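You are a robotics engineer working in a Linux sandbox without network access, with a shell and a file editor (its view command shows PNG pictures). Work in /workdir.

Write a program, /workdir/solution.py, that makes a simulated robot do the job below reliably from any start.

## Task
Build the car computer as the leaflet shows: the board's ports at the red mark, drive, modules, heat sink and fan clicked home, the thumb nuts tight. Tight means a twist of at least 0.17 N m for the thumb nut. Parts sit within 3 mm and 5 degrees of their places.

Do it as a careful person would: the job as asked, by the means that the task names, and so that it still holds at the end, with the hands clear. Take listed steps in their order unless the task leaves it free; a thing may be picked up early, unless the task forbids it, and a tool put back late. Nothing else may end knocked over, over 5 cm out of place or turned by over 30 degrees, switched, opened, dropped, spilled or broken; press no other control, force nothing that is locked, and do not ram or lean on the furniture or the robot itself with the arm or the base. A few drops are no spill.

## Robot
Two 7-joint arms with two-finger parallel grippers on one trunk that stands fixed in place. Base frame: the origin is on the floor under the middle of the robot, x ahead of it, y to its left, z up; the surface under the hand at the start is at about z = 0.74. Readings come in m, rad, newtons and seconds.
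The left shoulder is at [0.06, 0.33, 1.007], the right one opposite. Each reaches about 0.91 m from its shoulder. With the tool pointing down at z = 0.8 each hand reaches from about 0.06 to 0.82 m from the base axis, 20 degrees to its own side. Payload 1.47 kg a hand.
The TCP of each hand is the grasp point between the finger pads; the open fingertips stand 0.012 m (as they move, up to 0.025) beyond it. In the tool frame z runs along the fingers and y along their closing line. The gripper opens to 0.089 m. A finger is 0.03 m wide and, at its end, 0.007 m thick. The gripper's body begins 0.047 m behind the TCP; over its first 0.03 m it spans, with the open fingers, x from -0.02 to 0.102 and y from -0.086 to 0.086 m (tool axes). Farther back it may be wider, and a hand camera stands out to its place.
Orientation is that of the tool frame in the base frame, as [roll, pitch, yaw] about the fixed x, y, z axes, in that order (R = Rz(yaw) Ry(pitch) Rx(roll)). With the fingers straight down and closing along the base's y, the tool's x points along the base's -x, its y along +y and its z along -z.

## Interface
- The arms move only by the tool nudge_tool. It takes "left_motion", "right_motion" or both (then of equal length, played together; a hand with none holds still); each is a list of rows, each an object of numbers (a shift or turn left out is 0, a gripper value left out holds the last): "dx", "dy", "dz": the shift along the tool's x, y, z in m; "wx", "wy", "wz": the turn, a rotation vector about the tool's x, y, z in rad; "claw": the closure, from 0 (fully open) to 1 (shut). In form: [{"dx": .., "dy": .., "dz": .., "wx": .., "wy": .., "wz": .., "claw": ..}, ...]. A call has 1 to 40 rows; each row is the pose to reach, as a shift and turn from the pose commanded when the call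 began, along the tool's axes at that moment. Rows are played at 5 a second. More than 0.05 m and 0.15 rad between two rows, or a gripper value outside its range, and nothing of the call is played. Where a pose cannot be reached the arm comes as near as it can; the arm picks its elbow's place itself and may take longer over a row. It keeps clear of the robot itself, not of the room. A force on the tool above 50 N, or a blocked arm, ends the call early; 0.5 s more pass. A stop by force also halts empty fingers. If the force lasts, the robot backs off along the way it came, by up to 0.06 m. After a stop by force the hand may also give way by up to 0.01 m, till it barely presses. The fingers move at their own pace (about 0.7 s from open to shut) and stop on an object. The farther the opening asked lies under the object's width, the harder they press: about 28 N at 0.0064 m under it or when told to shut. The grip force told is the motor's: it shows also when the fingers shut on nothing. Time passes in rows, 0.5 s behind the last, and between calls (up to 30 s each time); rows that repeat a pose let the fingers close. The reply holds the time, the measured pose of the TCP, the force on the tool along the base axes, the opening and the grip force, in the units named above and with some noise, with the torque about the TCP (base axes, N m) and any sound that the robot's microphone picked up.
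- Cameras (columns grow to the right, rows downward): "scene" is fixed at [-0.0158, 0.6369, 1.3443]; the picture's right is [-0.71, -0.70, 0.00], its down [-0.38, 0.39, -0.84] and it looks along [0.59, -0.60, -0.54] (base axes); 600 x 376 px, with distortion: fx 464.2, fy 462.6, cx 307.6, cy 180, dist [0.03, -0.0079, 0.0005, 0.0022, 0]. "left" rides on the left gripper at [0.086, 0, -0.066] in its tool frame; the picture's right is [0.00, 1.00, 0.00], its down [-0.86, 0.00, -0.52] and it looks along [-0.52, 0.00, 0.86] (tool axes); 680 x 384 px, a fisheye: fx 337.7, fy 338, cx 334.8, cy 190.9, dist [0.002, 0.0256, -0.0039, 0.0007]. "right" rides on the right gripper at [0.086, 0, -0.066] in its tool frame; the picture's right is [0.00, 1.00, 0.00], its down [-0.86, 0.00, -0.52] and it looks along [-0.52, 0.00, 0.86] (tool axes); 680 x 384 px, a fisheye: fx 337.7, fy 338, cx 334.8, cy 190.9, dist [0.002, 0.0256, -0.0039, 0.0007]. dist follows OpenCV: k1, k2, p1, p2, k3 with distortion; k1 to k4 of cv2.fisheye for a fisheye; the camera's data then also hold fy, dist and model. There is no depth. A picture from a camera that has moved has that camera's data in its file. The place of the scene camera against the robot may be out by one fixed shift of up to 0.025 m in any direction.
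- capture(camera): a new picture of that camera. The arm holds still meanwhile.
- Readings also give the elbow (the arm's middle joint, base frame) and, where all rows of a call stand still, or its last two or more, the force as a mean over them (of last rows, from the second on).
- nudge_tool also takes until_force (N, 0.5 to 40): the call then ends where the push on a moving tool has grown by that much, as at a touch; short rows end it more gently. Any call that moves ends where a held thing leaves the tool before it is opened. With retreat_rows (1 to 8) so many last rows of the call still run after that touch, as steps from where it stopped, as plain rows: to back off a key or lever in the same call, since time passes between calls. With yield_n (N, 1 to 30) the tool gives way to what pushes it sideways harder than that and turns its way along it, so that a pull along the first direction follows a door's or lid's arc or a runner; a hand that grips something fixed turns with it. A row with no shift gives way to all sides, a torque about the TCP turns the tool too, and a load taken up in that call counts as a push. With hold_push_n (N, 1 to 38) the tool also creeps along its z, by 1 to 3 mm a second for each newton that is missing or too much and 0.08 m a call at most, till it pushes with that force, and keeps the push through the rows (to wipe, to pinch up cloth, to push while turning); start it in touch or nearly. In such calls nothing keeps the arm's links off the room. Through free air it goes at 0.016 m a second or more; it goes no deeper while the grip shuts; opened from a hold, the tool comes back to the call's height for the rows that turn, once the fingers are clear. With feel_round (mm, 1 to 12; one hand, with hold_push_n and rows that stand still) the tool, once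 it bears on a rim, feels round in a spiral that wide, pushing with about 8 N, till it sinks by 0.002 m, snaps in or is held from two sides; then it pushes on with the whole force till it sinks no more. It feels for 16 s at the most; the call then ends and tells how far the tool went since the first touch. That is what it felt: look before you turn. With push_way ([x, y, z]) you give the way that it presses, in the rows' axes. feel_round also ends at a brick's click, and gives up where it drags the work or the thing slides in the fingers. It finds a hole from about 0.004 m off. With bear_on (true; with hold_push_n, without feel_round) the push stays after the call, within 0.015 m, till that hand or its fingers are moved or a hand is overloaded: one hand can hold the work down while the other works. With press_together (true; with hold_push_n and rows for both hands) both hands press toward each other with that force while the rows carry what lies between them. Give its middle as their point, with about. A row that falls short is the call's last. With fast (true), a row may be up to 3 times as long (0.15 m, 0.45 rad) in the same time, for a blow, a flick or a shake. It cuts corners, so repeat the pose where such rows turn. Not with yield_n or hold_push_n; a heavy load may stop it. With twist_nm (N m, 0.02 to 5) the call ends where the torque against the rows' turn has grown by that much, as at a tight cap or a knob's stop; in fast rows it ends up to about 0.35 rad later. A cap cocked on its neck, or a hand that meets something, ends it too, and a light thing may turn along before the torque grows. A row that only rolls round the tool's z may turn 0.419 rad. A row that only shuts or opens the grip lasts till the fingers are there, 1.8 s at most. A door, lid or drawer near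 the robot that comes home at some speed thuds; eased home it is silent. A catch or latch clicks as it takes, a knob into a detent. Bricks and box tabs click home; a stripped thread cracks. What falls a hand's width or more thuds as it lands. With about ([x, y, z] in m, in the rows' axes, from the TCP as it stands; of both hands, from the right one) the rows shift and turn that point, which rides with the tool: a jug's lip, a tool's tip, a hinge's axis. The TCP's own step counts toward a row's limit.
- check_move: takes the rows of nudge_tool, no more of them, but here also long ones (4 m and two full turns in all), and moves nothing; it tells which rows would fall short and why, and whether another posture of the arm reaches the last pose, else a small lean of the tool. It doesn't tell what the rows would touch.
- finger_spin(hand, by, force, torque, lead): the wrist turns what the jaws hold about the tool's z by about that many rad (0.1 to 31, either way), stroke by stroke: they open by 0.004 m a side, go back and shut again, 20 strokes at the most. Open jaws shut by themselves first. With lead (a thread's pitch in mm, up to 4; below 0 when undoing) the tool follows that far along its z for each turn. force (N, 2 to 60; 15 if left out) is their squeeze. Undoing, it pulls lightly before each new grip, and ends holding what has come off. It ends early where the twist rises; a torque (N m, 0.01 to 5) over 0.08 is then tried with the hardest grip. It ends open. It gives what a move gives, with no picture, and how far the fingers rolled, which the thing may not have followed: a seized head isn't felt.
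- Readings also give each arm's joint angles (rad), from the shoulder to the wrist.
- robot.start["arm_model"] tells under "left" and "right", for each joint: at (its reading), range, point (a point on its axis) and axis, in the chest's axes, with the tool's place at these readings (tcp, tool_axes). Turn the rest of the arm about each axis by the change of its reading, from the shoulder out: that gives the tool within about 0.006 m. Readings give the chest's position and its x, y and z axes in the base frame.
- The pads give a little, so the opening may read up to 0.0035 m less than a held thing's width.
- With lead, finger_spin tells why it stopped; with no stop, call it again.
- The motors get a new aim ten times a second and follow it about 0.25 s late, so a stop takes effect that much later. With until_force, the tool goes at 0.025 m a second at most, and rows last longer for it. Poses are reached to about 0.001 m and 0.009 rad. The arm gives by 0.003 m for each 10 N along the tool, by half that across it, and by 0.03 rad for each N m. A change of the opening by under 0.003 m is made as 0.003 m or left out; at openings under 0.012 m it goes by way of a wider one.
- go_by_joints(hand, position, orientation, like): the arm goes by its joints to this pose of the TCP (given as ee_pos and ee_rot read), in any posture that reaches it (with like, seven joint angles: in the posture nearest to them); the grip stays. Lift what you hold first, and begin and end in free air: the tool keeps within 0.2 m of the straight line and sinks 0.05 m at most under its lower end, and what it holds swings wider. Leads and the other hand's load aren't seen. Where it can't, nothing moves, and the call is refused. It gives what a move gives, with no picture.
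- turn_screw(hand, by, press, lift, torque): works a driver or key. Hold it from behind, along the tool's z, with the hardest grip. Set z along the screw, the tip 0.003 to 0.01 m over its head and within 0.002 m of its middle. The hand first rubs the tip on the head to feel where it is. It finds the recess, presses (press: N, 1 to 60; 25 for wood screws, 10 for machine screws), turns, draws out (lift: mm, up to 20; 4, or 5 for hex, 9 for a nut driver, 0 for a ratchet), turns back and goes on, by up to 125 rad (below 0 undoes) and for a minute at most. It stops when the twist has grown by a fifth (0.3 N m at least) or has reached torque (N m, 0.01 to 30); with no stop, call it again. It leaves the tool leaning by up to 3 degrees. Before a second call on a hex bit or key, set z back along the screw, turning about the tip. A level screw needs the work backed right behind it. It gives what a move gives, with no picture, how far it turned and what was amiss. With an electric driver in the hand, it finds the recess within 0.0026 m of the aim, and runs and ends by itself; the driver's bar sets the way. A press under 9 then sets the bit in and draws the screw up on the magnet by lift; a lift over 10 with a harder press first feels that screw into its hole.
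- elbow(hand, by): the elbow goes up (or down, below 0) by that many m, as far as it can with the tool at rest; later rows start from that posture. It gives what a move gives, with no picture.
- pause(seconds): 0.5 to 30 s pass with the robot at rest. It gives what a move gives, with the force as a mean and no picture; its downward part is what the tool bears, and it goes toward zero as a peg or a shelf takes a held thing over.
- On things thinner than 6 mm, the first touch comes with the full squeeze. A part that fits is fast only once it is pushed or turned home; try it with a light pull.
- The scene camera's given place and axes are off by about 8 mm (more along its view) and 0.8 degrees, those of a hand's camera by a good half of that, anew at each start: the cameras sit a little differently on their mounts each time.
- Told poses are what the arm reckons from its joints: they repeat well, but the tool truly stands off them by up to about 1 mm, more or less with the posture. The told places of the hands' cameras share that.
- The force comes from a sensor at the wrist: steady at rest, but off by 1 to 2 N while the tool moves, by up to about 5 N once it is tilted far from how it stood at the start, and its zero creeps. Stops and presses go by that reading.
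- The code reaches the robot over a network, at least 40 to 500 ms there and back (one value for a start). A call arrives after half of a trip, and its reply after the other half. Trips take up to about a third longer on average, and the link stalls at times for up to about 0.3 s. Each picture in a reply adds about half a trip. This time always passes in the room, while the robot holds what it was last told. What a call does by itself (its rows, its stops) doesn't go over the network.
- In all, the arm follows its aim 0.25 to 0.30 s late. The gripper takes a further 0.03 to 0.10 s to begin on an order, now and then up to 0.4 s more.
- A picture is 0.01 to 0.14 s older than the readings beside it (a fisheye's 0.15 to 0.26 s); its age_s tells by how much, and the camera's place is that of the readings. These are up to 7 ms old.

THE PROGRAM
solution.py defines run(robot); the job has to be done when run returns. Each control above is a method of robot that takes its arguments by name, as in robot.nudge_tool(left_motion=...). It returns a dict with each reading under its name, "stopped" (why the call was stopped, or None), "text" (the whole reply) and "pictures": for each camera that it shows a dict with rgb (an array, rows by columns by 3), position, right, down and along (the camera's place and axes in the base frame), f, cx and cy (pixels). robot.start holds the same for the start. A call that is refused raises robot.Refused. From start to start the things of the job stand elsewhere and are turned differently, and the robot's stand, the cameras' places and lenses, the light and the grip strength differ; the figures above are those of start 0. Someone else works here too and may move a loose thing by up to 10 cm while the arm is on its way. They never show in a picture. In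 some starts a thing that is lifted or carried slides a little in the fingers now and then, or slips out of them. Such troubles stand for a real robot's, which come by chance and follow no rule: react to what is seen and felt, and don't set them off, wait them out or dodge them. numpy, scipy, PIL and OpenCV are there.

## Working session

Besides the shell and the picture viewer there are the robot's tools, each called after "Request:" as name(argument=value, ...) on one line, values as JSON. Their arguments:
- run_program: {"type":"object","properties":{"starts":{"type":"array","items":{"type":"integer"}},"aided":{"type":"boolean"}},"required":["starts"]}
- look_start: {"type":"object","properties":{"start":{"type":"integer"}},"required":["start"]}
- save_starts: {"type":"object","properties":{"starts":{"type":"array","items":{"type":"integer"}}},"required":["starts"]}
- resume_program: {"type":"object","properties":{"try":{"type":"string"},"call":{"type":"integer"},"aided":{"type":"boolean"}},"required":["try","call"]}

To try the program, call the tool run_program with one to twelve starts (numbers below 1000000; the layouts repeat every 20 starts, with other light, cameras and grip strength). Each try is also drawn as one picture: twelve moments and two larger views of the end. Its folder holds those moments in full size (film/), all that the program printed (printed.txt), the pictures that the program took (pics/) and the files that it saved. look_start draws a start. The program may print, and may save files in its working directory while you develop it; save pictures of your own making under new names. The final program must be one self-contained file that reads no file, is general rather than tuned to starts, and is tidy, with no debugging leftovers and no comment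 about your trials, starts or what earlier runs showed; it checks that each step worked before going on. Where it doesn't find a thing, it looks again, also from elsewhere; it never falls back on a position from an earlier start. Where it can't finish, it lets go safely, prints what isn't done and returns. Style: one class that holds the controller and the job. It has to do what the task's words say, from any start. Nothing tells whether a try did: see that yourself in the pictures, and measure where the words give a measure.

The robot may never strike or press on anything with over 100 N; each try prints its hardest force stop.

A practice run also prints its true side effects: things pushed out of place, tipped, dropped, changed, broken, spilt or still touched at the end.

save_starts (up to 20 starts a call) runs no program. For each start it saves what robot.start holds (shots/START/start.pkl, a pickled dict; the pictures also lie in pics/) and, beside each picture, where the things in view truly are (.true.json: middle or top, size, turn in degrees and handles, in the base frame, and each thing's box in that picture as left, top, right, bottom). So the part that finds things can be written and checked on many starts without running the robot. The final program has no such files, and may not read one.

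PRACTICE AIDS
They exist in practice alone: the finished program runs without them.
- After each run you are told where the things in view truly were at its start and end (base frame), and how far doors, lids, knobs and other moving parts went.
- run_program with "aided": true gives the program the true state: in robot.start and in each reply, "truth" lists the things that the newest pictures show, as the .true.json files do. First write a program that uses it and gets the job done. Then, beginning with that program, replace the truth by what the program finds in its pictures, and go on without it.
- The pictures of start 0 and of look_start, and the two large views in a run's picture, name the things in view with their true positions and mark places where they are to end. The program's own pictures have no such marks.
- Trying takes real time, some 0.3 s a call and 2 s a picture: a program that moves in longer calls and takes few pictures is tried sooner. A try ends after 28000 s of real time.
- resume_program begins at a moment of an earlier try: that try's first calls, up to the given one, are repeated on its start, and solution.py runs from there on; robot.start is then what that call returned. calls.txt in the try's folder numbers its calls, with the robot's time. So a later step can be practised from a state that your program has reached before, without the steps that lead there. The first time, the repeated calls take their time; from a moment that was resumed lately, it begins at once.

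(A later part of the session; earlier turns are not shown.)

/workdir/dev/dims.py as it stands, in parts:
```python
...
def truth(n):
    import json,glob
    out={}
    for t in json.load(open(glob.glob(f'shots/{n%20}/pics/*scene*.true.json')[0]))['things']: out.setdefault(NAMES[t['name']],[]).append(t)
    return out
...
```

```bash
cd /workdir; cat dev/mk.sh dev/col2.py dev/dims.py dev/t7.py dev/fake.py
```

```text
#!/bin/bash
# usage: mk.sh files...  -> solution.py
cd /workdir; cat src/a_head.py src/b_shapes.py src/c_parts.py src/c2_hand.py src/d_sight.py src/e_find.py "$@" > solution.py; python3 -m py_compile solution.py

import pickle
class Dev(Builder):
    def shoot(self,hand):
        v=super().shoot(hand); self.log.append(dict(hand=hand,tool=v.tool,opening=v.opening,tag=self.tag)); learn_wood(v); return v
def run(robot):
    s=Dev(robot); s.log=[]
    try:
        V=[make_view(robot.start['pictures'][h],s.tool(h),s.eyes[h],s.opening(h)) for h in HANDS]
        for v in V: learn_wood(v)
        C=propose('chassis',V,0.74,[],height=0)[0][0]; s.add('chassis',C)
        for h in HANDS[::-1]:
            s.use(h); side=s.arms[h].side
            s.tag='chassis'
            for yaw,lean in ((0.5,0.2),(1.8,-0.1),(3.3,-0.25),(4.7,0.15)): s.look(h,C[:3,3]+0.04*UP,0.2,side*yaw,lean)
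            s.tag='survey'
            for yaw in (4.7,3.0,0.9): s.look(h,C[:3,3]+[0,0.26*side,0],0.33,side*yaw,-0.25)
    except Exception as e: print('ERR',repr(e))
    pickle.dump(s.log,open('log.pkl','wb'))
import sys,pickle,time
exec(''.join(open(f'src/{f}.py').read() for f in ('a_head','b_shapes','c_parts','c2_hand','d_sight','e_find')))
np.set_printoptions(precision=2,suppress=True,linewidth=170)
NOM=pose([0.0864,0,-0.0664],[-0.426,-0.426,1.5284])
def mkview(pic,tool,eye,opening=0.089):
    v=make_view(pic,tool,eye,opening); v.rgb=pic['rgb']; return v
def load5():
    L=pickle.load(open('runs/004_start5/log.pkl','rb')); C=pickle.load(open('dev/corr5.pkl','rb')); V=[]
    for l,c in zip(L,C):
        p=l['pic']; u,_,v=np.linalg.svd(np.c_[p['right'],p['down'],p['along']]); cam=pose(p['position'],u@v)@pose(c[:3],c[3:])
        r=l['read']; h=l['hand']; tool=pose(r[h+'_ee_pos'],Rotation.from_euler('xyz',r[h+'_ee_rot']).as_matrix())
        w=mkview(p,tool,SimpleNamespace(mount=invert(tool)@cam),r[h+'_gripper_width']); w.tag=l['tag']; w.hand=h; V.append(w)
    return V
def fmask(v):
    w=v.opening*500; t=tip_length(v.opening)*1e3
    return make_shape(both_ways(box(None,-18,18,w-2,w+16,t-50,t+2)+box(None,-18,18,w-8,w+50,t-90,t-36)))
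def edges_of(shape,T,v,R,extra=(),mask=True):
    e=visible_edges(shape,T,v,([(fmask(v),v.tool)] if mask else [])+list(extra)); e.off,e.w=match_edges(shape,e,v,R); e.uv=e.pixels; return e
def fitdims(solids,T,Vs,freeze=(),iters=10,flat=True,extra=(),sd0=0.001,ties=(),fixz=False,vs=1,Rs=(6,5,4,4,3,3,3,2,2,2,2,2,2,2)):
    solids=[(c,r,l.copy(),h.copy()) for c,r,l,h in solids]; s0=np.array([np.r_[l,h] for _,_,l,h in solids])
    for it in range(iters):
        sh=make_shape(solids,1.5); R=Rs[it]; A=[];b=[];ws=[]; n=len(solids); M=[]
        for vi,v in enumerate(Vs):
            m=edges_of(sh,T,v,R,extra); M.append(m); G=m.slope; J=np.zeros((len(G),6+6*n+6*len(Vs))); J[:,:3]=G; J[:,3:6]=np.cross(m.points,G); J[:,6+6*n+6*vi:12+6*n+6*vi]=J[:,:6]
            own=m.owner; lo,hi=sh.low[own],sh.high[own]; f=(m.points-lo)/np.maximum(hi-lo,1e-6)
            for k in range(3):
                J[np.arange(len(own)),6+6*own+k]=G[:,k]*(1-f[:,k]); J[np.arange(len(own)),9+6*own+k]=G[:,k]*f[:,k]
            A.append(J);b.append(m.off);ws.append(m.w)
        A=np.vstack(A);b=np.concatenate(b);w0=np.concatenate(ws); x=np.zeros(A.shape[1]); cur=np.array([np.r_[l,h] for _,_,l,h in solids])
        sd=np.full((n,6),sd0 if it>=2 else 1e-6)
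        for i,k in freeze: sd[i,k]=1e-7
        pri=np.r_[1e-2,1e-2,1e-7 if fixz else 1e-2,[1e-6 if flat else 1]*2,1,sd.ravel(),np.tile([1e-4*vs]*3+[3e-4]*3,len(Vs))]; mu=np.r_[np.zeros(6),(s0-cur).ravel(),np.zeros(6*len(Vs))]
        for _ in range(4):
            w=w0/(1+((A@x-b)/(R*0.25))**2); H=A.T@(A*w[:,None])+np.diag(1/pri**2); 
            for i,(c,r,l,h) in enumerate(solids):
                cs=[]
                if r: e=np.zeros(len(x)); e[6+6*i+np.array([0,3,1,4])]=[-1,1,1,-1]; cs.append(e)
                if h[2]-l[2]<1e-4: e=np.zeros(len(x)); e[6+6*i+np.array([2,5])]=[-1,1]; cs.append(e)
                for e in cs: H+=np.outer(e,e)*1e14
            for (i,k),(j,l),s in ties:
                e=np.zeros(len(x)); e[6+6*i+k]=1; e[6+6*j+l]=-s; H+=np.outer(e,e)*1e14
            x=np.linalg.solve(H,A.T@(w*b)+mu/pri**2)
        T=T@pose(x[:3],x[3:6]); cur=cur+x[6:6+6*n].reshape(n,6); solids=[(c,r,q[:3],q[3:]) for (c,r,_,_),q in zip(solids,cur)]
    print('pose',T[:3,3]*1e3,np.degrees(heading(T)).round(2),'tilt',np.degrees(tilt(T)).round(2),'rms',np.sqrt(np.average((A@x-b)**2,weights=w)).round(2))
    se=np.sqrt(np.diag(np.linalg.inv(H)))[6:6+6*n].reshape(n,6)
    for (c,r,l,h),e in zip(solids,se):
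        v=np.c_[l,h].ravel()*1e3; e=np.c_[e[:3],e[3:]].ravel()
        print('  ',c,'rod' if r else 'box',' '.join(f'{a:.1f}'+('?' if q>4e-4 else '') for a,q in zip(v,e)))
    return T,solids,M
def overlay(v,m,size=(600,420),zmax=7):
    c=(m.uv.min(0)+m.uv.max(0))/2; z=min(min(np.array(size)/(np.ptp(m.uv,axis=0)+16)),zmax); A=np.array([[-z,0,size[0]/2+z*c[0]],[0,-z,size[1]/2+z*c[1]]])
    im=cv2.warpAffine((255*(np.clip(v.image[...,::-1],0,255)/255.)**0.7).astype(np.uint8),A,size,flags=cv2.INTER_CUBIC)
    for p,o,w in zip(m.uv,m.off,m.w):
        q=A@np.r_[p,1]; cv2.circle(im,(int(q[0]*16),int(q[1]*16)),12,(255,255,0) if abs(o)<0.8 and w>0.2 else (255,0,255),-1,cv2.LINE_AA,4)
    return im
def grid(ims,cols,f='pics/m.png'):
    while len(ims)%cols: ims.append(np.zeros_like(ims[0]))
    cv2.imwrite(f,np.vstack([np.hstack(ims[i:i+cols]) for i in range(0,len(ims),cols)]))
def crop(v,P,r,size=(400,300)):
    c=project(v,np.array(P)); d=np.linalg.norm(camera_of(v)[:3,3]-P); z=size[0]/(2*r/d*338)
    A=np.array([[-z,0,size[0]/2+z*c[0]],[0,-z,size[1]/2+z*c[1]]])
    return cv2.warpAffine((255*(np.clip(v.image[...,::-1],0,255)/255.)**0.7).astype(np.uint8),A,size,flags=cv2.INTER_CUBIC)
def P0(x,y,z,yaw): return shift(x,y,z)@spin(z=np.radians(yaw))
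def symties(i): return [((i,0),(i,3),-1),((i,1),(i,4),-1)]
NAMES={'computer chassis':'chassis','main board':'board','clear cover':'cover','red spacer':'spacer','disk drive':'drive','heat sink':'sink','cooling fan':'fan','memory module':'memory','power module':'power','thumb nut':'nut'}
def truth(n):
    import json,glob
    out={}
    for t in json.load(open(glob.glob(f'shots/{n%20}/pics/*scene*.true.json')[0]))['things']: out.setdefault(NAMES[t['name']],[]).append(t)
    return out
def loadlog(f):
    L=pickle.load(open(f,'rb')); eyes={h:SimpleNamespace(mount=MOUNT.copy(),wood=[]) for h in HANDS}; V=[]
    for l in L:
        if 'tool' not in l:
            r=l['read']; h=l['hand']; l['tool']=pose(r[h+'_ee_pos'],Rotation.from_euler('xyz',r[h+'_ee_rot']).as_matrix()); l['opening']=r[h+'_gripper_width']
        v=mkview(l['pic'],l['tool'],eyes[l['hand']],l['opening']); v.tag=l['tag']; v.hand=l['hand']; v.truth=l.get('truth'); learn_wood(v); V.append(v)
    return V,eyes
LOGS={5:'runs/004_start5/log.pkl',1:'runs/006_start1/log.pkl',3:'runs/006_start3/log.pkl',10:'runs/006_start10/log.pkl',13:'runs/006_start13/log.pkl'}
def loadrun(d):
    import glob,json
    L=pickle.load(open(d+'/log.pkl','rb')); L=L['views'] if isinstance(L,dict) else L
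    F=sorted([f for f in glob.glob(d+'/pics/*.png') if not f.split('/')[-1].startswith('000') and 'scene' not in f],key=lambda f:int(f.split('/')[-1].split('_')[0]))
    eyes={h:SimpleNamespace(mount=MOUNT.copy(),wood=[]) for h in HANDS}; V=[]
    for l,f in zip(L,F[-len(L):] if len(F)>len(L) else F):
        p=json.load(open(f[:-3]+'json')); p['rgb']=cv2.imread(f)[...,::-1]
        v=mkview(p,l['tool'],eyes[l['hand']],l['opening']); v.tag=l['tag']; v.hand=l['hand']; v.file=f; v.meta=l
        if 'mount' in l: v.eye.mount=l['mount']
        if l['tag'] in('chassis','survey'): learn_wood(v)
        V.append(v)
    return V,eyes
NEW=[20,21,22,23,24,26,27,28,30,32,34]
exec(open('dev/dims.py').read())
CAL=pickle.load(open('dev/cal.pkl','rb'))
def prep(n):
    V,eyes=loadrun(f'runs/010_start{n}'); C=CAL[n,'right'][1]; C=shift(z=TABLE-C[2,3])@C
    for h in HANDS: eyes[h].mount=CAL[n,h][0]
    for v in V: v.tool=shift(*(C-CAL[n,v.hand][1])[:3,3])@v.tool
    return V,C
SYM=dict(board=360,drive=360,fan=90,sink=180,power=180,memory=180,cover=180)
def err(kind,P,TT):
    c=carry(P,SHAPES[kind].middle)
    if kind not in TT: return '%s yaw %.1f'%((P[:3,3]*1e3).round(),np.degrees(heading(P)))
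    t=min(TT[kind],key=lambda t:np.linalg.norm(t['centre']-c)); s=SYM.get(kind)
    return '%s y%s t%.0f/%d'%(((c-t['centre'])*1e3).round().astype(int),'' if not s else '%.0f'%((np.degrees(heading(P))-t['yaw']+s/2)%s-s/2),np.degrees(tilt(P)),t.get('tilt',0))
def furnish(V,C):
    Vs=[v for v in V if v.tag=='survey']; c=C[:3,3]; F={}
    for kind,side,h in (('left_mat',1,'left'),('right_mat',-1,'right')):
        W=[v for v in Vs if v.hand==h]; F[kind]=fit_level(kind,find_patch(W,'brown',2*SHAPES[kind].half[:2],c+[0,0.26*side,0]),W,[],(8,6,4,3,2,2)).pose
    F['leaflet']=fit_level('leaflet',find_patch(V,'white',(0.03,0.43),c+[0.18,0,0])@shift(-0.019)@spin(y=-LEAFLET_SLOPE),Vs,[],(14,8,6,4,3,2,2)).pose
    F['room']=shift(*find_corner(Vs,c),TABLE); return F
if __name__=='__main__':
  for n in map(int,sys.argv[1].split(',')):
    V,C=prep(n); TT=truth(n); F=furnish(V,C); B=[(SHAPES['chassis'],C),(SHAPES['leaflet'],F['leaflet'])]; print('==',n)
    for kind in sys.argv[2].split(','):
        h='right' if kind in('cover','spacer','nut') else 'left'
        Vs=[v for v in V if v.tag=='survey' and v.hand==h]; t=time.time(); o=F['room'][:3,3]
        reg=np.array([[o[0]+0.005,o[1] if h=='right' else C[1,3],TABLE],[o[0]+0.5,C[1,3]+0.5*(h=='left'),TABLE+0.017]])
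        for rep in range(2 if kind in ROUND else 1):
            R=detect(kind,Vs,reg,B,[(SHAPES[k],F[k]) for k in ('left_mat','right_mat')]); K=[]
            for r in R:
                if all(np.linalg.norm(carry(r.pose,SHAPES[kind].middle)-carry(k.pose,SHAPES[kind].middle))>0.02 for k in K) and r.score>0.5*R[0].score: K.append(r)
            print(kind,'%.0fs'%(time.time()-t),' | '.join('%.2f(%.2f) %s'%(r.score,r.match,err(kind,r.pose,TT)) for r in K[:5 if kind in ROUND else 2]))
            B+= [(SHAPES[kind],r.pose) for r in K[:4 if kind in ROUND else 1]]
            if len(K)>=4: break
# kinematic stand-in for the robot (no pictures)
class Fake:
    class Refused(Exception): pass
    def __init__(s,n):
        s.start=pickle.load(open(f'shots/{n}/start.pkl','rb')); s.r=dict(s.start); s.n=0
        s.arms={h:make_arm(s.start['arm_model'][h],np.array(s.start['chest position'])) for h in HANDS}
    def set(s,h,T,q):
        s.r=dict(s.r); s.r[h+'_ee_pos']=T[:3,3]; s.r[h+'_ee_rot']=Rotation.from_matrix(T[:3,:3]).as_euler('xyz'); s.r['stopped']=None
        if q is not None: s.r[h+'_joint angles']=q
        return s.r
    def go_by_joints(s,hand,position,orientation,like):
        print('   go',hand,np.array(position),np.array(like)); return s.set(hand,pose(position,Rotation.from_euler('xyz',orientation).as_matrix()),like)
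    def nudge_tool(s,**k):
        h='left' if 'left_motion' in k else 'right'; rows=k[h+'_motion']; d=np.array([rows[-1].get(x,0) for x in ROW_KEYS])
        T=pose(s.r[h+'_ee_pos'],Rotation.from_euler('xyz',s.r[h+'_ee_rot']).as_matrix())@pose(d[:3],d[3:])
        if d.any(): print('   nudge',h,T[:3,3])
        s.set(h,T,posture(s.arms[h],T))
        if 'claw' in rows[0]: s.r[h+'_gripper_width']=(1-rows[0]['claw'])*FULL_OPENING
        return s.r
    def capture(s,camera): return s.start
```

```bash
cd /workdir; cat dev/exp_base.py; cat dev/exp3.py; cat shots/5/pics/*scene*.true.json | head -c 3500; ls shots/5 shots/5/pics
```

```text
import pickle, time
np.set_printoptions(precision=2,suppress=True,linewidth=170)
NAMES={'computer chassis':'chassis','main board':'board','clear cover':'cover','red spacer':'spacer','disk drive':'drive','heat sink':'sink','cooling fan':'fan','memory module':'memory','power module':'power','thumb nut':'nut'}
def deg(a): return np.degrees(a)
def tw(a): t=twist(a); return np.r_[t[:3]*1e3,deg(t[3:])]
class X:
    def __init__(s,robot):
        s.robot=robot; s.state=robot.start; s.log=[]; s.truth={}
        s.arms={h:make_arm(ARM[h],np.array(s.state['chest position'])) for h in HANDS}
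        s.eyes={h:SimpleNamespace(mount=MOUNT.copy()) for h in HANDS}; s.note(robot.start)
    def note(s,r):
        T={}
        for t in r.get('truth') or []:
            if t['name'] in NAMES: T.setdefault(NAMES[t['name']],[]).append(t)
        s.truth.update(T)
    def tp(s,k,i=0):
        t=s.truth[k][i]; return shift(t['centre'][0],t['centre'][1],t['foot_top_z'][0])@spin(z=np.radians(t['yaw']))
    def call(s,name,say=None,**k):
        s.state=r=getattr(s.robot,name)(**k)
        if say or r['stopped']:
            h=k.get('hand') or ('left' if 'left_motion' in k else 'right')
            txt=' | '.join(l for l in r['text'].split('\n') if not l.startswith(('left_','right_','clock','chest')) and 'joints allow' not in l).replace('; the commanded pose now lies on the row'+chr(39)+'s line, as far along as the tool got','').replace('the force on the tool changed by as much as was asked','TOUCH')
            print(f"  [{r['clock']:.0f}] {say}: p",np.array(r[h+'_ee_pos'])*1e3,'F',np.array(r[h+'_force']),'M',np.array(r[h+'_moment']),'w %.1f g %.0f'%(r[h+'_gripper_width']*1e3,r[h+'_gripper_force']),txt[:400])
        return r
    def tool(s,h): return pose(s.state[h+'_ee_pos'],Rotation.from_euler('xyz',s.state[h+'_ee_rot']).as_matrix())
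    def width(s,h): return s.state[h+'_gripper_width']
    def rows(s,h,rows,say=None,**k): return s.call('nudge_tool',say,**{h+'_motion':rows},**k)
    def move(s,h,T,step=0.03,say=None,opening=None,**k):
        d=twist(invert(s.tool(h))@T); n=int(min(40,max(1,np.ceil(max(np.linalg.norm(d[:3])/step,np.linalg.norm(d[3:])/0.12)))))
        rows=[dict(zip(('dx','dy','dz','wx','wy','wz'),map(float,d*(i+1)/n))) for i in range(n)]
        if opening is not None: rows[0]['claw']=float(np.clip(1-opening/FULL_OPENING,0,1))
        return s.rows(h,rows,say,**k)
    def settle(s,h,T,tol=0.0003):
        for i in range(5):
            e=twist(invert(s.tool(h))@T)
            if np.abs(e[:2]).max()<tol and np.abs(e[3:]).max()<0.004: break
            s.move(h,T)
        return i
    def jaws(s,h,w,say=None): return s.rows(h,[{'claw':float(np.clip(1-w/FULL_OPENING,0,1))}],say)
    def go(s,h,T):
        q=posture(s.arms[h],T)
        if q is None: return False
        try: s.call('go_by_joints',hand=h,position=T[:3,3].tolist(),orientation=Rotation.from_matrix(T[:3,:3]).as_euler('xyz').tolist(),like=q.tolist())
        except s.robot.Refused as e: print('refused',str(e)[:200]); return False
        return True
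    def shot(s,h,tag=''):
        s.rows(h,[{}]); r=s.robot.capture(camera=h); s.note(r)
        s.log.append(dict(hand=h,tag=tag,pic=r['pictures'][h],tool=s.tool(h),opening=s.width(h),truth=r.get('truth'),mount=s.eyes[h].mount))
        return make_view(r['pictures'][h],s.tool(h),s.eyes[h],s.width(h))
    def look(s,h,P,dist,yaw,lean,tag,zmin=0.885):
        for dy in (0,0.4,-0.4):
          for dl in (0,0.25,-0.25):
            R=fingers_down(yaw+dy,lean+dl); d=dist
            while True:
                T=shift(*(np.array(P)-R[:3,:3]@(np.array([0.086,0,-0.066])+d*np.array([-0.5186,0,0.855]))))@R
                if T[2,3]>=zmin: break
                d+=0.005
            if s.go(h,T): return s.shot(h,tag)
    def calibrate(s,h):
        sg=1 if h=='left' else -1; C=s.tp('chassis'); c=C[:3,3]+[0,0,0.025]
        V=[s.look(h,c,0.2,y*sg,pt,'chassis') for y,pt in ((0.5,0.2),(1.8,-0.1),(3.3,-0.25),(4.7,0.15))]; V=[v for v in V if v]
        r=fit(SHAPES['chassis'],C,V,[0.01,0.01,0.01,0.002,0.002,0.05],(20,14,10,6,4,3,2,2),calibrate=True)
        print('calib',h,tw(invert(C)@r.pose),round(r.match,2),(s.eyes[h].mount-MOUNT)[:3,3]*1e3); return r.pose
    def up(s,h,z=0.9):
        T=s.tool(h); T[2,3]=max(z,T[2,3]); s.move(h,T,0.04)
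    def pick(s,h,kind,P,grasps,width,extra=0.012):
        G=min(grasps,key=lambda G:s.cost(h,P@G)); T=P@G
        s.jaws(h,FULL_OPENING); s.go(h,shift(z=max(0.9-T[2,3],0.1))@T); V=[s.shot(h,kind+' far')]
        s.move(h,shift(z=0.05)@T); V.append(s.shot(h,kind+' near'))
        sp=[0.003,0.003,0.001,0.003,0.003,0.03 if kind not in('spacer','nut') else 1e-5]
        r=fit(SHAPES[kind],P,V,sp); print(kind,'seen',tw(invert(P)@r.pose),round(r.match,2),r.doubt*1e3); P=r.pose; T=P@G
        s.move(h,shift(z=0.03)@T,opening=width+extra); s.settle(h,shift(z=0.03)@T)
        s.move(h,T,0.01,until_force=6); s.settle(h,T); s.jaws(h,0,'grip'); H=invert(s.tool(h))@P
        s.move(h,shift(z=0.02)@s.tool(h),0.01,say='lift'); s.up(h)
        return H,G
    def cost(s,h,T):
        q=posture(s.arms[h],T)
        return 99 if q is None else abs(q[6])
    def inhand(s,h,kind,H,v):
        r=fit(SHAPES[kind],v.tool@H,[v],[0.001,0.001,0.0005,0.03,0.03,0.02 if kind not in('spacer','nut') else 1e-5]); H2=invert(v.tool)@r.pose
        print(kind,'in hand',tw(invert(H)@H2),round(r.match,2),r.count,r.doubt*1e3); return H2
    def base(s,kind,B,v,blockers):
        r=fit(SHAPES[kind],B,[v],[0.001,0.001,0.0005,0.001,0.001,0.01],blockers=blockers); print(kind,'base',tw(invert(B)@r.pose),round(r.match,2),r.count); return r.pose
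    def save(s): pickle.dump(s.log,open('log.pkl','wb'))
def G_(x,y,tip,w,yaw): return shift(x*MM,y*MM,tip*MM+tip_length(w*MM))@fingers_down(yaw)
def two(x,y,tip,w,yaw=0): return [G_(x,y,tip,w,yaw+k*np.pi) for k in (0,1)]
def run(robot):
    s=X(robot)
    try: main(s)
    finally: s.save()
def thread(s,h,kind,H,C,seat,above,others):
    goal=lambda z: C@seat@shift(z=z*MM)@invert(H)
    T=goal(above+8); s.go(h,shift(z=max(0.9-T[2,3],0.02))@T)
    s.move(h,goal(above+5)); s.settle(h,goal(above+5)); v=s.shot(h,kind+' above')
    H=s.inhand(h,kind,H,v); C=s.base('chassis',C,v,[(SHAPES[kind],v.tool@H)][:kind!='cover']+others)
    s.move(h,goal(above+2)); s.settle(h,goal(above+2))
    rep=lambda t: print('   ',t,tw(invert(C@seat)@s.tool(h)@H)); rep('start')
    s.move(h,goal(above-8),0.002,until_force=4,say='enter'); rep('touch')
    return H,C,goal,rep
def main(s):
    h='right'; r=s.robot.capture(camera='scene'); s.note(r); s.shot(h)
    sg=-1; C=s.tp('chassis'); c=C[:3,3]+[0,0,0.025]
    V=[s.look(h,c,0.2,y*sg,pt,'chassis') for y,pt in ((0.5,0.2),(1.8,-0.1),(3.3,-0.25),(4.7,0.15))]; V=[v for v in V if v]
    r=fit(SHAPES['board'],C@shift(z=0.029),V,[0.01,0.01,0.01,0.002,0.002,0.05],(20,14,10,6,4,3,2,2),calibrate=True); B=r.pose
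    r=fit(SHAPES['chassis'],B@shift(z=-0.029),V,[0.01,0.01,0.01,0.002,0.002,0.05],blockers=[(SHAPES['board'],B)],calibrate=True); C=r.pose
    print('calib',tw(invert(C)@B),r.match,(s.eyes[h].mount-MOUNT)[:3,3]*1e3)
    o=[(SHAPES['board'],B)]
    SP=[(.516,-.076),(.568,-.155),(.53,-.201),(.554,-.238)]; NU=[(.445,-.068,.748),(.472,-.149,.748),(.387,-.225,.74),(.409,-.307,.74)]
    for (x,y),(px,py) in zip(SP,POSTS):
        H,G=s.pick(h,'spacer',shift(x,y,0.748)@spin(z=-2.2),[G_(0,0,22,14,0)],0.014)
        yaw=np.arctan2(py,px); seat=min([shift(px*MM,py*MM,0.031)@spin(z=yaw+k*np.pi) for k in (0,1)],key=lambda t:s.cost(h,C@t@G))
        H,C,goal,rep=thread(s,h,'spacer',H,C,seat,57,o)
        s.move(h,goal(-2),0.004,until_force=8,yield_n=2,say='down'); rep('down')
        s.jaws(h,0.021,'open'); s.up(h); s.shot(h,'done')
    P=shift(.662,-.154,.757)@spin(z=np.radians(85))
    G=min(two(0,0,6,10),key=lambda G:max(s.cost(h,P@G),s.cost(h,C@G)))
    H,G=s.pick(h,'cover',P,[G],0.010)
    H,C,goal,rep=thread(s,h,'cover',H,C,shift(z=0.073),15,o)
    s.move(h,goal(-2),0.002,until_force=8,yield_n=2,say='down'); rep('down')
    s.jaws(h,0.021,'open'); s.up(h); s.shot(h,'done')
    for p,(px,py) in list(zip(NU,POSTS))[:2]:
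        H,G=s.pick(h,'nut',shift(*p)@spin(z=-2.2),[G_(0,0,4,25,0)],0.025)
        seat=shift(px*MM,py*MM,0.076)@spin(z=-2.2-heading(C))
        H,C,goal,rep=thread(s,h,'nut',H,C,seat,12,o)
        s.rows(h,[{}]*4,'hold',hold_push_n=3,yield_n=1); rep('held')
        for i in range(5):
            r=s.call('finger_spin','spin',hand=h,by=(6.28 if i==0 else 31),lead=1.0,torque=0.22); rep('spun'); s.shot(h,'spun'); print(s.truth.get('nut'))
            if r['stopped']: break
        s.up(h)
{"time_s": 0.0, "things": [{"name": "computer chassis", "centre": [0.532, 0.073, 0.784], "size": [0.18, 0.15, 0.088], "yaw": 78.0, "tilt": 0, "foot_top_z": [0.74, 0.828], "box": [244, 126, 332, 210]}, {"name": "main board", "centre": [0.633, 0.391, 0.766], "size": [0.132, 0.112, 0.018], "yaw": -94.0, "tilt": 0, "foot_top_z": [0.757, 0.775], "box": [153, 238, 233, 313]}, {"name": "clear cover", "centre": [0.662, -0.154, 0.768], "size": [0.136, 0.116, 0.022], "yaw": 85.0, "tilt": 0, "foot_top_z": [0.757, 0.779], "box": [241, 76, 298, 118]}, {"name": "red spacer", "centre": [0.516, -0.076, 0.769], "size": [0.014, 0.014, 0.042], "yaw": 127.0, "tilt": 0, "foot_top_z": [0.748, 0.79], "box": [309, 116, 315, 130]}, {"name": "red spacer", "centre": [0.568, -0.155, 0.769], "size": [0.014, 0.014, 0.042], "yaw": 28.0, "tilt": 0, "foot_top_z": [0.748, 0.79], "box": [299, 92, 305, 106]}, {"name": "red spacer", "centre": [0.53, -0.201, 0.769], "size": [0.014, 0.014, 0.042], "yaw": -90.0, "tilt": 0, "foot_top_z": [0.748, 0.79], "box": [318, 84, 323, 98]}, {"name": "red spacer", "centre": [0.554, -0.238, 0.769], "size": [0.014, 0.014, 0.042], "yaw": -165.0, "tilt": 0, "foot_top_z": [0.748, 0.79], "box": [313, 73, 318, 88]}, {"name": "disk drive", "centre": [0.501, 0.438, 0.753], "size": [0.078, 0.054, 0.01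], "yaw": -94.0, "tilt": 0, "foot_top_z": [0.748, 0.757], "box": [223, 291, 265, 339]}, {"name": "heat sink", "centre": [0.494, 0.34, 0.757], "size": [0.046, 0.046, 0.018], "yaw": -94.0, "tilt": 0, "foot_top_z": [0.748, 0.766], "box": [250, 255, 279, 285]}, {"name": "cooling fan", "centre": [0.489, 0.26, 0.754], "size": [0.04, 0.04, 0.012], "yaw": -94.0, "tilt": 0, "foot_top_z": [0.748, 0.76], "box": [269, 227, 292, 249]}, {"name": "memory module", "centre": [0.64, 0.265, 0.763], "size": [0.004, 0.068, 0.03], "yaw": -94.0, "tilt": 0, "foot_top_z": [0.748, 0.778], "box": [201, 213, 229, 228]}, {"name": "power module", "centre": [0.563, 0.265, 0.764], "size": [0.044, 0.01, 0.033], "yaw": -94.0, "tilt": 0, "foot_top_z": [0.748, 0.781], "box": [241, 217, 254, 241]}, {"name": "thumb nut", "centre": [0.445, -0.068, 0.755], "size": [0.025, 0.025, 0.015], "yaw": 118.0, "tilt": 0, "foot_top_z": [0.748, 0.763], "box": [333, 129, 342, 139]}, {"name": "thumb nut", "centre": [0.472, -0.149, 0.755], "size": [0.025, 0.025, 0.015], "yaw": -90.0, "tilt": 0, "foot_top_z": [0.748, 0.763], "box": [330, 106, 340, 115]}, {"name": "thumb nut", "centre": [0.387, -0.225, 0.747], "size": [0.025, 0.025, 0.015], "yaw": 64.0, "tilt": 0, "foot_top_z": [0.74, 0.755], "box": [367, 96, 376, 104]}, {"name": "thumb nut", "centre": [0.409, -0.307, 0.747], "size": [0.025, 0.025, 0.015], "yaw": -62.0, "tilt": 0, "foot_top_z": [0.74, 0.755], "box": [365, 75, 374, 84]}]}shots/5:
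pics
start.pkl

shots/5/pics:
000_left.json
000_left.png
000_left.true.json
000_right.json
000_right.png
000_right.true.json
000_scene.json
000_scene.png
000_scene.true.json
```

View /workdir/start0/pics/000_scene.png

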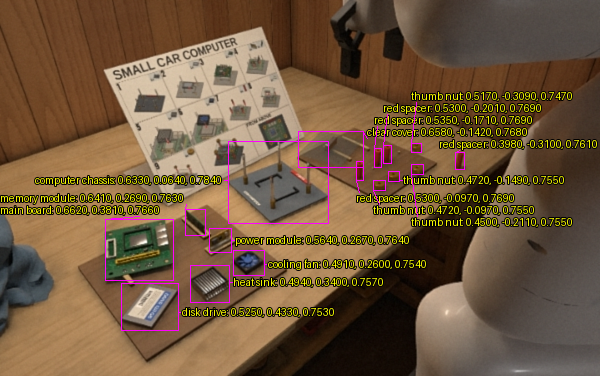

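```bash
cd /workdir; cat dev/exp2.py; cut -c1-260 runs/008_start5/printed.txt | head -70
```

```text
def run(robot):
    s=X(robot); h='left'
    s.rows(h,[{}]*2,'start')
    for f in (5,10,15,25):
        s.rows(h,[{}]*6,f'hold {f} yield',hold_push_n=f,yield_n=1)
        s.rows(h,[{}]*2,'after')
    s.rows(h,[{}]*10,f'hold 25',hold_push_n=25)
    s.rows(h,[{}]*2,'after')
    s.rows(h,[{}]*10,f'yield',yield_n=1)
    print(s.state['text'])
    s.move(h,shift(z=0.003)@s.tool(h),0.001,say='pull',until_force=4)
    s.rows(h,[{}]*2,'after')
    s.move(h,shift(z=0.003)@s.tool(h),0.001,say='pull',until_force=4)
    s.rows(h,[{}]*2,'after')
  [54] start: p [532.3  74.  774. ] F [-0.2  0.   0.7] M [ 0.   -0.01  0.  ] w 53.9 g 28 
  [56] hold 5 yield: p [532.4  73.9 773.8] F [0.  0.8 3.3] M [ 0.07  0.   -0.01] w 53.9 g 28 
  [57] after: p [532.4  73.9 773.8] F [-0.1  0.7  3.4] M [ 0.09 -0.01 -0.01] w 53.9 g 28 
  [59] hold 10 yield: p [532.5  74.  773.6] F [-0.8  1.2  9.7] M [0.16 0.09 0.01] w 53.9 g 28 
  [60] after: p [532.5  73.9 773.6] F [-0.9  1.2  9.8] M [0.16 0.08 0.  ] w 53.9 g 28 
  [62] hold 15 yield: p [532.6  74.  773.4] F [-0.3  0.1 13.3] M [0.11 0.11 0.  ] w 53.9 g 28 
  [64] after: p [532.6  74.  773.4] F [-0.4  0.1 13.3] M [0.13 0.09 0.  ] w 53.9 g 28 
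  [66] hold 25 yield: p [532.3  74.2 772.2] F [-0.1  0.1 22. ] M [ 0.14  0.23 -0.01] w 53.9 g 28 heard: snap
  [67] after: p [532.3  74.2 772.2] F [ 0.   0.2 22.1] M [ 0.13  0.25 -0.02] w 53.9 g 28 
  [69] hold 25: p [532.3  74.2 772.2] F [-1.1  0.7 24. ] M [ 0.14  0.25 -0.01] w 53.9 g 29 
  [70] after: p [532.3  74.2 772.2] F [-1.   0.7 23.9] M [ 0.14  0.27 -0.02] w 53.9 g 28 
  [73] yield: p [532.3  74.2 772.2] F [-0.9  0.6 24. ] M [ 0.15  0.28 -0.03] w 53.9 g 28 
clock: 73.3
left_ee_pos: [0.5323, 0.0742, 0.7722]
left_ee_rot: [-3.136, -0.007, -1.779]
left_force: [-0.9, 0.6, 24.0]
left_mean force: [-1.01, 0.64, 23.97]
left_moment: [0.15, 0.28, -0.03]
left_gripper_width: 0.0539
left_gripper_force: 27.7
left_joint angles: [0.464, 0.501, 0.031, 1.972, -0.016, 0.663, -1.276]
left_elbow: [0.226, 0.245, 1.2391]
right_ee_pos: [0.3996, -0.3001, 1.0002]
right_ee_rot: [3.14, -0.003, 2.641]
right_force: [0.2, 0.1, -0.2]
right_mean force: [0.0, 0.12, -0.18]
right_moment: [-0.01, 0.03, 0.0]
right_gripper_width: 0.0887
right_gripper_force: 0.0
right_joint angles: [0.079, -0.457, 0.007, 2.382, 0.007, 1.218, -2.559]
right_elbow: [-0.0221, -0.336, 1.293]
left joints allow a turn about the tool's z of: [2.443, -5.061]
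chest position: [-0.0003, 0.0001, 1.0069]
chest axes: [[1.0, 0.0, 0.0004], [0.0, 1.0, 0.0001], [-0.0004, -0.0001, 1.0]]
  [75] pull: p [532.3  74.2 772.2] F [ 1.9 -0.8 18.1] M [ 0.1   0.23 -0.02] w 53.9 g 28 
  [76] after: p [532.3  74.2 772.2] F [ 1.9 -1.  18.1] M [ 0.13  0.22 -0.04] w 53.9 g 28 
  [78] pull: p [532.3  74.2 772.2] F [ 0.5 -0.3  0.1] M [-0.01  0.   -0.01] w 53.9 g 28 stopped in row 4 (left hand): TOUCH
  [79] after: p [532.3  74.2 772.2] F [ 0.3 -0.2 -0.1] M [0. 0. 0.] w 53.9 g 28 
```

```bash
cd /workdir; cut -c1-330 runs/009_start5/printed.txt | grep -v "^\[{" | tail -75 | cut -c1-300; ls runs/009_start5
```

```text
    start [-0.17 -0.59 58.66 -0.25  0.14  0.26]
  [491] enter: p [473.3  28.5 874.2] F [ 0.2 -0.3  0.9] M [0.07 0.02 0.  ] w 13.3 g 28 stopped in row 4 (right hand): TOUCH
    touch [-0.97 -0.62 56.96 -0.19  0.26  0.09]
  [492] down: p [473.9  29.  874.2] F [ 0.2 -0.6  1.2] M [0.07 0.06 0.  ] w 13.3 g 28 stopped in row 3 (right hand): TOUCH
    down [-1.75 -0.63 56.95 -0.19  0.26  0.09]
  [494] open: p [473.9  29.1 874.2] F [ 0.3 -0.4  0.6] M [0.08 0.05 0.01] w 21.2 g 0 
spacer seen [ 0.38 -0.25 -0.73  0.   -0.08 -0.  ] 0.94 [0.39 0.25 0.59 2.31 2.75 0.01]
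  [511] grip: p [ 529.5 -200.9  794. ] F [ 0.1 -0.4  0.7] M [0.07 0.02 0.01] w 13.6 g 28 
  [512] lift: p [ 529.1 -201.   813.6] F [ 0.1 -0.2  0.6] M [0.05 0.01 0.  ] w 13.6 g 28 
spacer in hand [ 0.55 -0.13  0.47  0.14  0.38  0.  ] 0.64 43 [0.3  0.11 0.39 6.14 9.24 0.01]
chassis base [ 0.04 -0.65 -0.15 -0.   -0.01  0.1 ] 0.83 317
    start [-0.22 -0.23 58.33  0.1   0.13 -0.01]
  [531] enter: p [586.4 117.6 872.6] F [ 0.3 -0.4  0.7] M [0.06 0.06 0.  ] w 13.6 g 28 stopped in row 5 (right hand): TOUCH
    touch [ 0.34  0.61 55.73  0.1   0.13 -0.01]
  [533] down: p [586.4 117.8 858.8] F [ 0.3 -0.4  0.7] M [0.07 0.05 0.01] w 13.6 g 28 stopped in row 7 (right hand): TOUCH
    down [ 0.44  0.46 41.93  0.1  -0.1  -0.01]
  [534] open: p [586.4 117.8 858.8] F [ 0.2 -0.3  0.4] M [0.06 0.04 0.01] w 20.9 g 0 
spacer seen [ 0.55 -0.24 -1.01 -0.01 -0.07  0.  ] 0.95 [0.39 0.25 0.59 2.32 2.73 0.01]
  [553] grip: p [ 553.6 -238.5  793.8] F [ 0.4 -0.5  0.3] M [0.09 0.06 0.01] w 13.9 g 28 
  [555] lift: p [ 553.1 -238.7  814.6] F [ 0.1 -0.5  0.4] M [0.1  0.02 0.01] w 13.9 g 28 
spacer in hand [ 0.86  0.3   0.27  0.41  0.35 -0.  ] 0.66 47 [ 0.31  0.11  0.38  4.92 10.    0.01]
chassis base [ 0.16  0.37  0.09  0.02 -0.    0.01] 0.76 380
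    start [-0.09 -0.02 59.   -0.11 -0.01  0.02]
  [568] enter: p [495.6 137.1 866.3] F [ 1.7 -1.3  0.7] M [0.04 0.02 0.01] w 13.9 g 28 
    touch [ 0.78  0.21 49.2  -0.11 -0.07  0.02]
  [569] down: p [495.6 137.  858.8] F [ 1.2 -1.6  1.5] M [0.06 0.03 0.  ] w 13.9 g 27 stopped in row 5 (right hand): TOUCH
    down [ 0.88  0.19 41.7  -0.05 -0.07  0.19]
  [570] open: p [495.5 137.  858.6] F [ 0.5 -0.7  0.2] M [0.12 0.1  0.  ] w 20.9 g 0 
cover seen [ 0.37 -0.06  1.55  0.24 -0.16  0.55] 0.8 [0.24 0.24 0.23 1.7  1.49 1.19]
  [590] grip: p [ 662.  -153.7  789.4] F [-0.1 -0.4  0.2] M [0.08 0.   0.02] w 11.9 g 28 
  [592] lift: p [ 661.5 -153.9  808.9] F [ 0.2 -0.5 -1.2] M [0.09 0.03 0.  ] w 11.9 g 28 
cover in hand [-0.22 -0.13  0.34 -0.13  0.02  0.18] 0.75 220 [0.06 0.05 0.08 1.53 1.97 0.98]
chassis base [-0.31  0.06 -0.07  0.02 -0.02 -0.03] 0.49 361
    start [-0.49  0.53 17.08 -0.12  0.32 -0.33]
  [606] enter: p [529.   72.2 850.1] F [ 0.  -0.8 -0.9] M [0.14 0.   0.  ] w 11.9 g 28 
    touch [-0.07 -0.34  7.18  0.06 -0.14  0.18]
  [608] down: p [529.3  72.7 845.2] F [-0.3 -1.7  5.4] M [0.08 0.09 0.07] w 11.9 g 28 
    down [ 0.56 -0.56  2.27 -0.   -0.31 -0.16]
  [609] open: p [529.1  72.6 845.1] F [ 0.  -0.6  0.2] M [0.12 0.01 0.01] w 21.2 g 0 
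nut seen [ 0.2  -0.21 -0.46  0.01 -0.01 -0.  ] 0.91 [0.38 0.25 0.58 2.98 2.99 0.01]
  [631] grip: p [444.5 -68.  776.4] F [ 0.  -0.4  0.1] M [0.07 0.02 0.  ] w 24.9 g 27 
  [632] lift: p [444.1 -68.2 796.1] F [-0.2 -0.4 -0.5] M [ 0.08 -0.02 -0.01] w 24.9 g 28 
nut in hand [ 0.69 -0.28  0.44 -0.45 -0.84  0.  ] 0.76 48 [ 0.4   0.23  0.31 19.26 14.39  0.01]
chassis base [-0.24  0.23 -0.28 -0.    0.01 -0.06] 0.62 250
    start [-0.07  0.33 14.25 -0.15  0.18  0.12]
  [646] enter: p [561.8   7.3 850.9] F [ 0.3 -0.6  0.1] M [0.11 0.02 0.  ] w 24.9 g 28 stopped in row 5 (right hand): TOUCH
    touch [ 0.89  0.2   7.46  0.25 -0.22  0.11]
  [648] hold: p [561.8   7.3 850.9] F [-1.3 -1.8  3.6] M [0.1  0.06 0.  ] w 24.9 g 28 
    held [ 0.83  0.2   7.46  0.25 -0.11  0.11]
  [668] spin: p [562.4   8.1 849.4] F [ 0.  -0.9 -0.4] M [0.14 0.   0.01] w 37.7 g 0 fingers rolled: 6.283 | strokes: 3
    spun [  -1.04    0.52    5.96   -1.52    2.26 -179.89]
  [730] spin: p [561.9   7.2 845.7] F [ 0.1 -1.2 -0.7] M [0.19 0.02 0.01] w 37.1 g 0 fingers rolled: 16.057 | strokes: 6
    spun [  0.36   0.81   2.26   0.6   -2.26 160.2 ]
  [791] spin: p [562.2   7.2 843. ] F [ 0.  -1.2 -0.3] M [ 0.18  0.   -0.01] w 36.0 g 0 fingers rolled: 15.708 | strokes: 6
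    spun [  0.23   0.9   -0.44   0.42  -1.82 159.69]
  [816] spin: p [562.6   7.5 842.8] F [-0.1 -0.8 -0.1] M [0.14 0.   0.  ] w 36.0 g 0 fingers rolled: 1.466 | strokes: 3 | stopped: the twist at the wrist rose to the torque asked for
    spun [  -0.13    0.55   -0.65    0.02    0.85 -123.98]
nut seen [ 0.1  -0.37 -0.4   0.   -0.    0.  ] 0.9 [0.38 0.25 0.57 2.98 2.98 0.01]
  [833] grip: p [ 472.2 -148.7  776.6] F [ 0.  -1.  -0.1] M [ 0.15 -0.01  0.01] w 24.9 g 28 
  [834] lift: p [ 471.8 -148.9  796.7] F [ 0.  -0.8 -0.7] M [0.14 0.   0.01] w 24.9 g 28 
nut in hand [ 0.74  0.26  0.47  0.27 -0.77 -0.  ] 0.71 49 [ 0.41  0.23  0.32 18.59 13.58  0.01]
chassis base [-0.19 -0.52  0.4  -0.    0.   -0.01] 0.52 268
    start [-0.13  0.01 14.23 -0.01  0.15  0.01]
  [848] enter: p [473.1  26.8 855.7] F [-0.5 -1.2 -0.1] M [0.12 0.02 0.01] w 24.9 g 28 stopped in row 4 (right hand): TOUCH
    touch [ 0.02 -0.1  11.83  0.1   0.09  0.13]
  [850] hold: p [472.9  26.5 852.5] F [ 0.  -0.8 -0.7] M [ 0.14 -0.01  0.01] w 24.9 g 28 
    held [ 0.39 -0.08  8.63  0.1   0.09  0.13]
  [870] spin: p [472.5  26.4 850.7] F [-0.2 -0.7 -0.3] M [ 0.13 -0.02  0.01] w 37.7 g 0 fingers rolled: 6.283 | strokes: 3
    spun [  -1.35   -0.31    6.85   -1.57   -1.16 -179.71]
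  [931] spin: p [471.6  26.1 848.4] F [-0.5 -0.9 -0.2] M [ 0.16 -0.08  0.02] w 37.7 g 0 fingers rolled: 16.057 | strokes: 6
    spun [ -0.57  -0.16   4.56   1.71  -0.21 166.17]
  [993] spin: p [471.   25.5 846.3] F [ 0.  -0.9 -0.7] M [0.15 0.   0.01] w 37.7 g 0 fingers rolled: 15.359 | strokes: 6
    spun [   0.28   -0.49    2.46   -1.39    0.72 -174.27]
  [1019] spin: p [471.8  26.  845.5] F [-0.1 -1.  -0.7] M [ 0.16 -0.03  0.01] w 36.8 g 0 fingers rolled: 2.077 | strokes: 3 | stopped: the twist at the wrist rose to the torque asked for
    spun [   0.24   -0.85    1.63    0.47    0.73 -104.2 ]
calls.txt
film
film.png
log.pkl
pics
printed.txt
solution.py
```

```bash
cd /workdir; grep -l "cal.pkl" dev/*.py; cat dev/t5.py dev/t6.py | head -50; cat dev/arm.py | cut -c1-400; python3 - <<'E'
exec(open('dev/dims.py').read())
for n in range(20):
    T=truth(n); print(n,T['chassis'][0]['centre'][:2],T['chassis'][0]['yaw'],[(k,t.get('tilt'),t['foot_top_z']) for k in T for t in T[k] if t.get('tilt',0)>3])
E
```

```text
dev/t5.py
dev/t7.py
exec(open('dev/dims.py').read())
out={}
for n in NEW:
    V,eyes=loadrun(f'runs/010_start{n}'); c=truth(n)['chassis'][0]; T=P0(*c['centre'][:2],0.74,c['yaw'])
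    for h in HANDS:
        Vs=[v for v in V if v.hand==h and v.tag=='chassis']; t=time.time()
        P=propose('chassis',Vs,0.74,[],near=T[:3,3],radius=0.06,height=0)
        r=fit(SHAPES['chassis'],P[0][0],Vs,[0.01,0.01,0.01,0.002,0.002,0.05],(20,14,10,6,4,3,2,2),calibrate=True)
        r2=fit(SHAPES['chassis'],r.pose,[v for v in V if v.hand==h],[0.01,0.01,0.01,0.002,0.002,0.05],(4,3,2,2),calibrate=False)
        e=twist(invert(T)@r.pose); print(n,h,'%.2f %.2f'%(P[0][1],P[1][1]),'m %.2f %.2f'%(r.match,r2.match),e[:3]*1e3,np.degrees(e[5]).round(1),'mount',twist(invert(MOUNT)@eyes[h].mount)*1e3,'%.1fs'%(time.time()-t))
        out[n,h]=(eyes[h].mount,r.pose)
pickle.dump(out,open('dev/cal.pkl','wb'))
exec(open('dev/dims.py').read())
n=32;h='right'
V,eyes=loadrun(f'runs/010_start{n}'); c=truth(n)['chassis'][0]; T=P0(*c['centre'][:2],0.74,c['yaw'])
Vs=[v for v in V if v.hand==h and v.tag=='chassis']
print([ (v.tool[:3,3]*1e3).round() for v in Vs])
P=propose('chassis',Vs,0.74,[],near=T[:3,3],radius=0.06,height=0)[0][0]; print(twist(invert(T)@P)*1e3)
for k in range(4):
    r=fit(SHAPES['chassis'],P,Vs,[0.01,0.01,0.01,0.002,0.002,0.05],(20,14,10,6,4,3,2,2) if k==0 else (4,3,2,2),calibrate=True,expected=P if k==0 else shift(z=0.74-P[2,3])@P); P=r.pose
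    print(r.match,twist(invert(T)@r.pose)*1e3,twist(invert(MOUNT)@eyes[h].mount)*1e3,r.doubt*1e3)
grid([overlay(v,measure(SHAPES['chassis'],P,v,2)) for v in Vs],2)

ARM={'left': {'at': [0.73793, -0.24522, -0.07592, 1.89089, -0.01868, 1.49418, -2.4754], 'range': [[-3.05433, 3.05433], [-2.02458, 2.05949], [-3.05433, 3.05433], [-0.05236, 3.15905], [-3.05433, 3.05433], [-1.65806, 3.10669], [-3.05433, 3.05433]], 'point': [[0.06, 0.33, 0.0], [0.06, 0.33, 0.0], [0.0073, 0.3779, 0.2842], [0.0476, 0.3467, 0.2969], [0.3217, 0.1333, 0.3484], [0.3217, 0.1333, 0.3484], [0
0 [0.633, 0.064] 172.0 []
1 [0.562, 0.027] 175.0 [('spacer', 90, [0.737, 0.756]), ('nut', 44, [0.733, 0.768])]
2 [0.451, 0.075] 99.0 [('board', 11, [0.74, 0.784]), ('cover', 7, [0.746, 0.785])]
3 [0.65, 0.045] 9.0 [('board', 17, [0.74, 0.792]), ('cover', 7, [0.748, 0.785]), ('power', 91, [0.748, 0.758])]
4 [0.586, 0.026] -89.0 [('board', 10, [0.748, 0.786]), ('cover', 7, [0.745, 0.784]), ('spacer', 90, [0.737, 0.756])]
5 [0.532, 0.073] 78.0 []
6 [0.697, 0.066] 112.0 [('nut', 47, [0.734, 0.767])]
7 [0.498, 0.073] -8.0 [('board', 10, [0.74, 0.787]), ('spacer', 90, [0.737, 0.756]), ('spacer', 90, [0.737, 0.756]), ('spacer', 90, [0.737, 0.756])]
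8 [0.642, 0.078] -96.0 []
9 [0.634, -0.033] -84.0 [('board', 13, [0.74, 0.791]), ('spacer', 90, [0.737, 0.756])]
10 [0.482, 0.092] -169.0 [('board', 14, [0.74, 0.796]), ('cover', 7, [0.745, 0.784]), ('spacer', 90, [0.737, 0.756]), ('nut', 47, [0.732, 0.769]), ('nut', 43, [0.734, 0.766])]
11 [0.535, 0.065] 110.0 [('board', 19, [0.74, 0.794])]
12 [0.43, 0.026] -9.0 []
13 [0.505, 0.039] -168.0 [('nut', 90, [0.737, 0.767])]
14 [0.652, 0.019] -95.0 [('spacer', 90, [0.737, 0.756]), ('spacer', 90, [0.737, 0.756]), ('power', 91, [0.748, 0.758]), ('nut', 43, [0.734, 0.766])]
15 [0.475, -0.039] -161.0 [('board', 13, [0.74, 0.787]), ('power', 91, [0.748, 0.758]), ('nut', 11, [0.739, 0.759])]
16 [0.679, 0.066] -170.0 [('nut', 12, [0.739, 0.759])]
17 [0.589, 0.075] 177.0 [('board', 12, [0.74, 0.788])]
18 [0.6, 0.082] -83.0 [('board', 11, [0.742, 0.785]), ('cover', 7, [0.748, 0.786])]
19 [0.492, 0.052] -92.0 [('board', 11, [0.741, 0.791]), ('nut', 47, [0.735, 0.767])]
```

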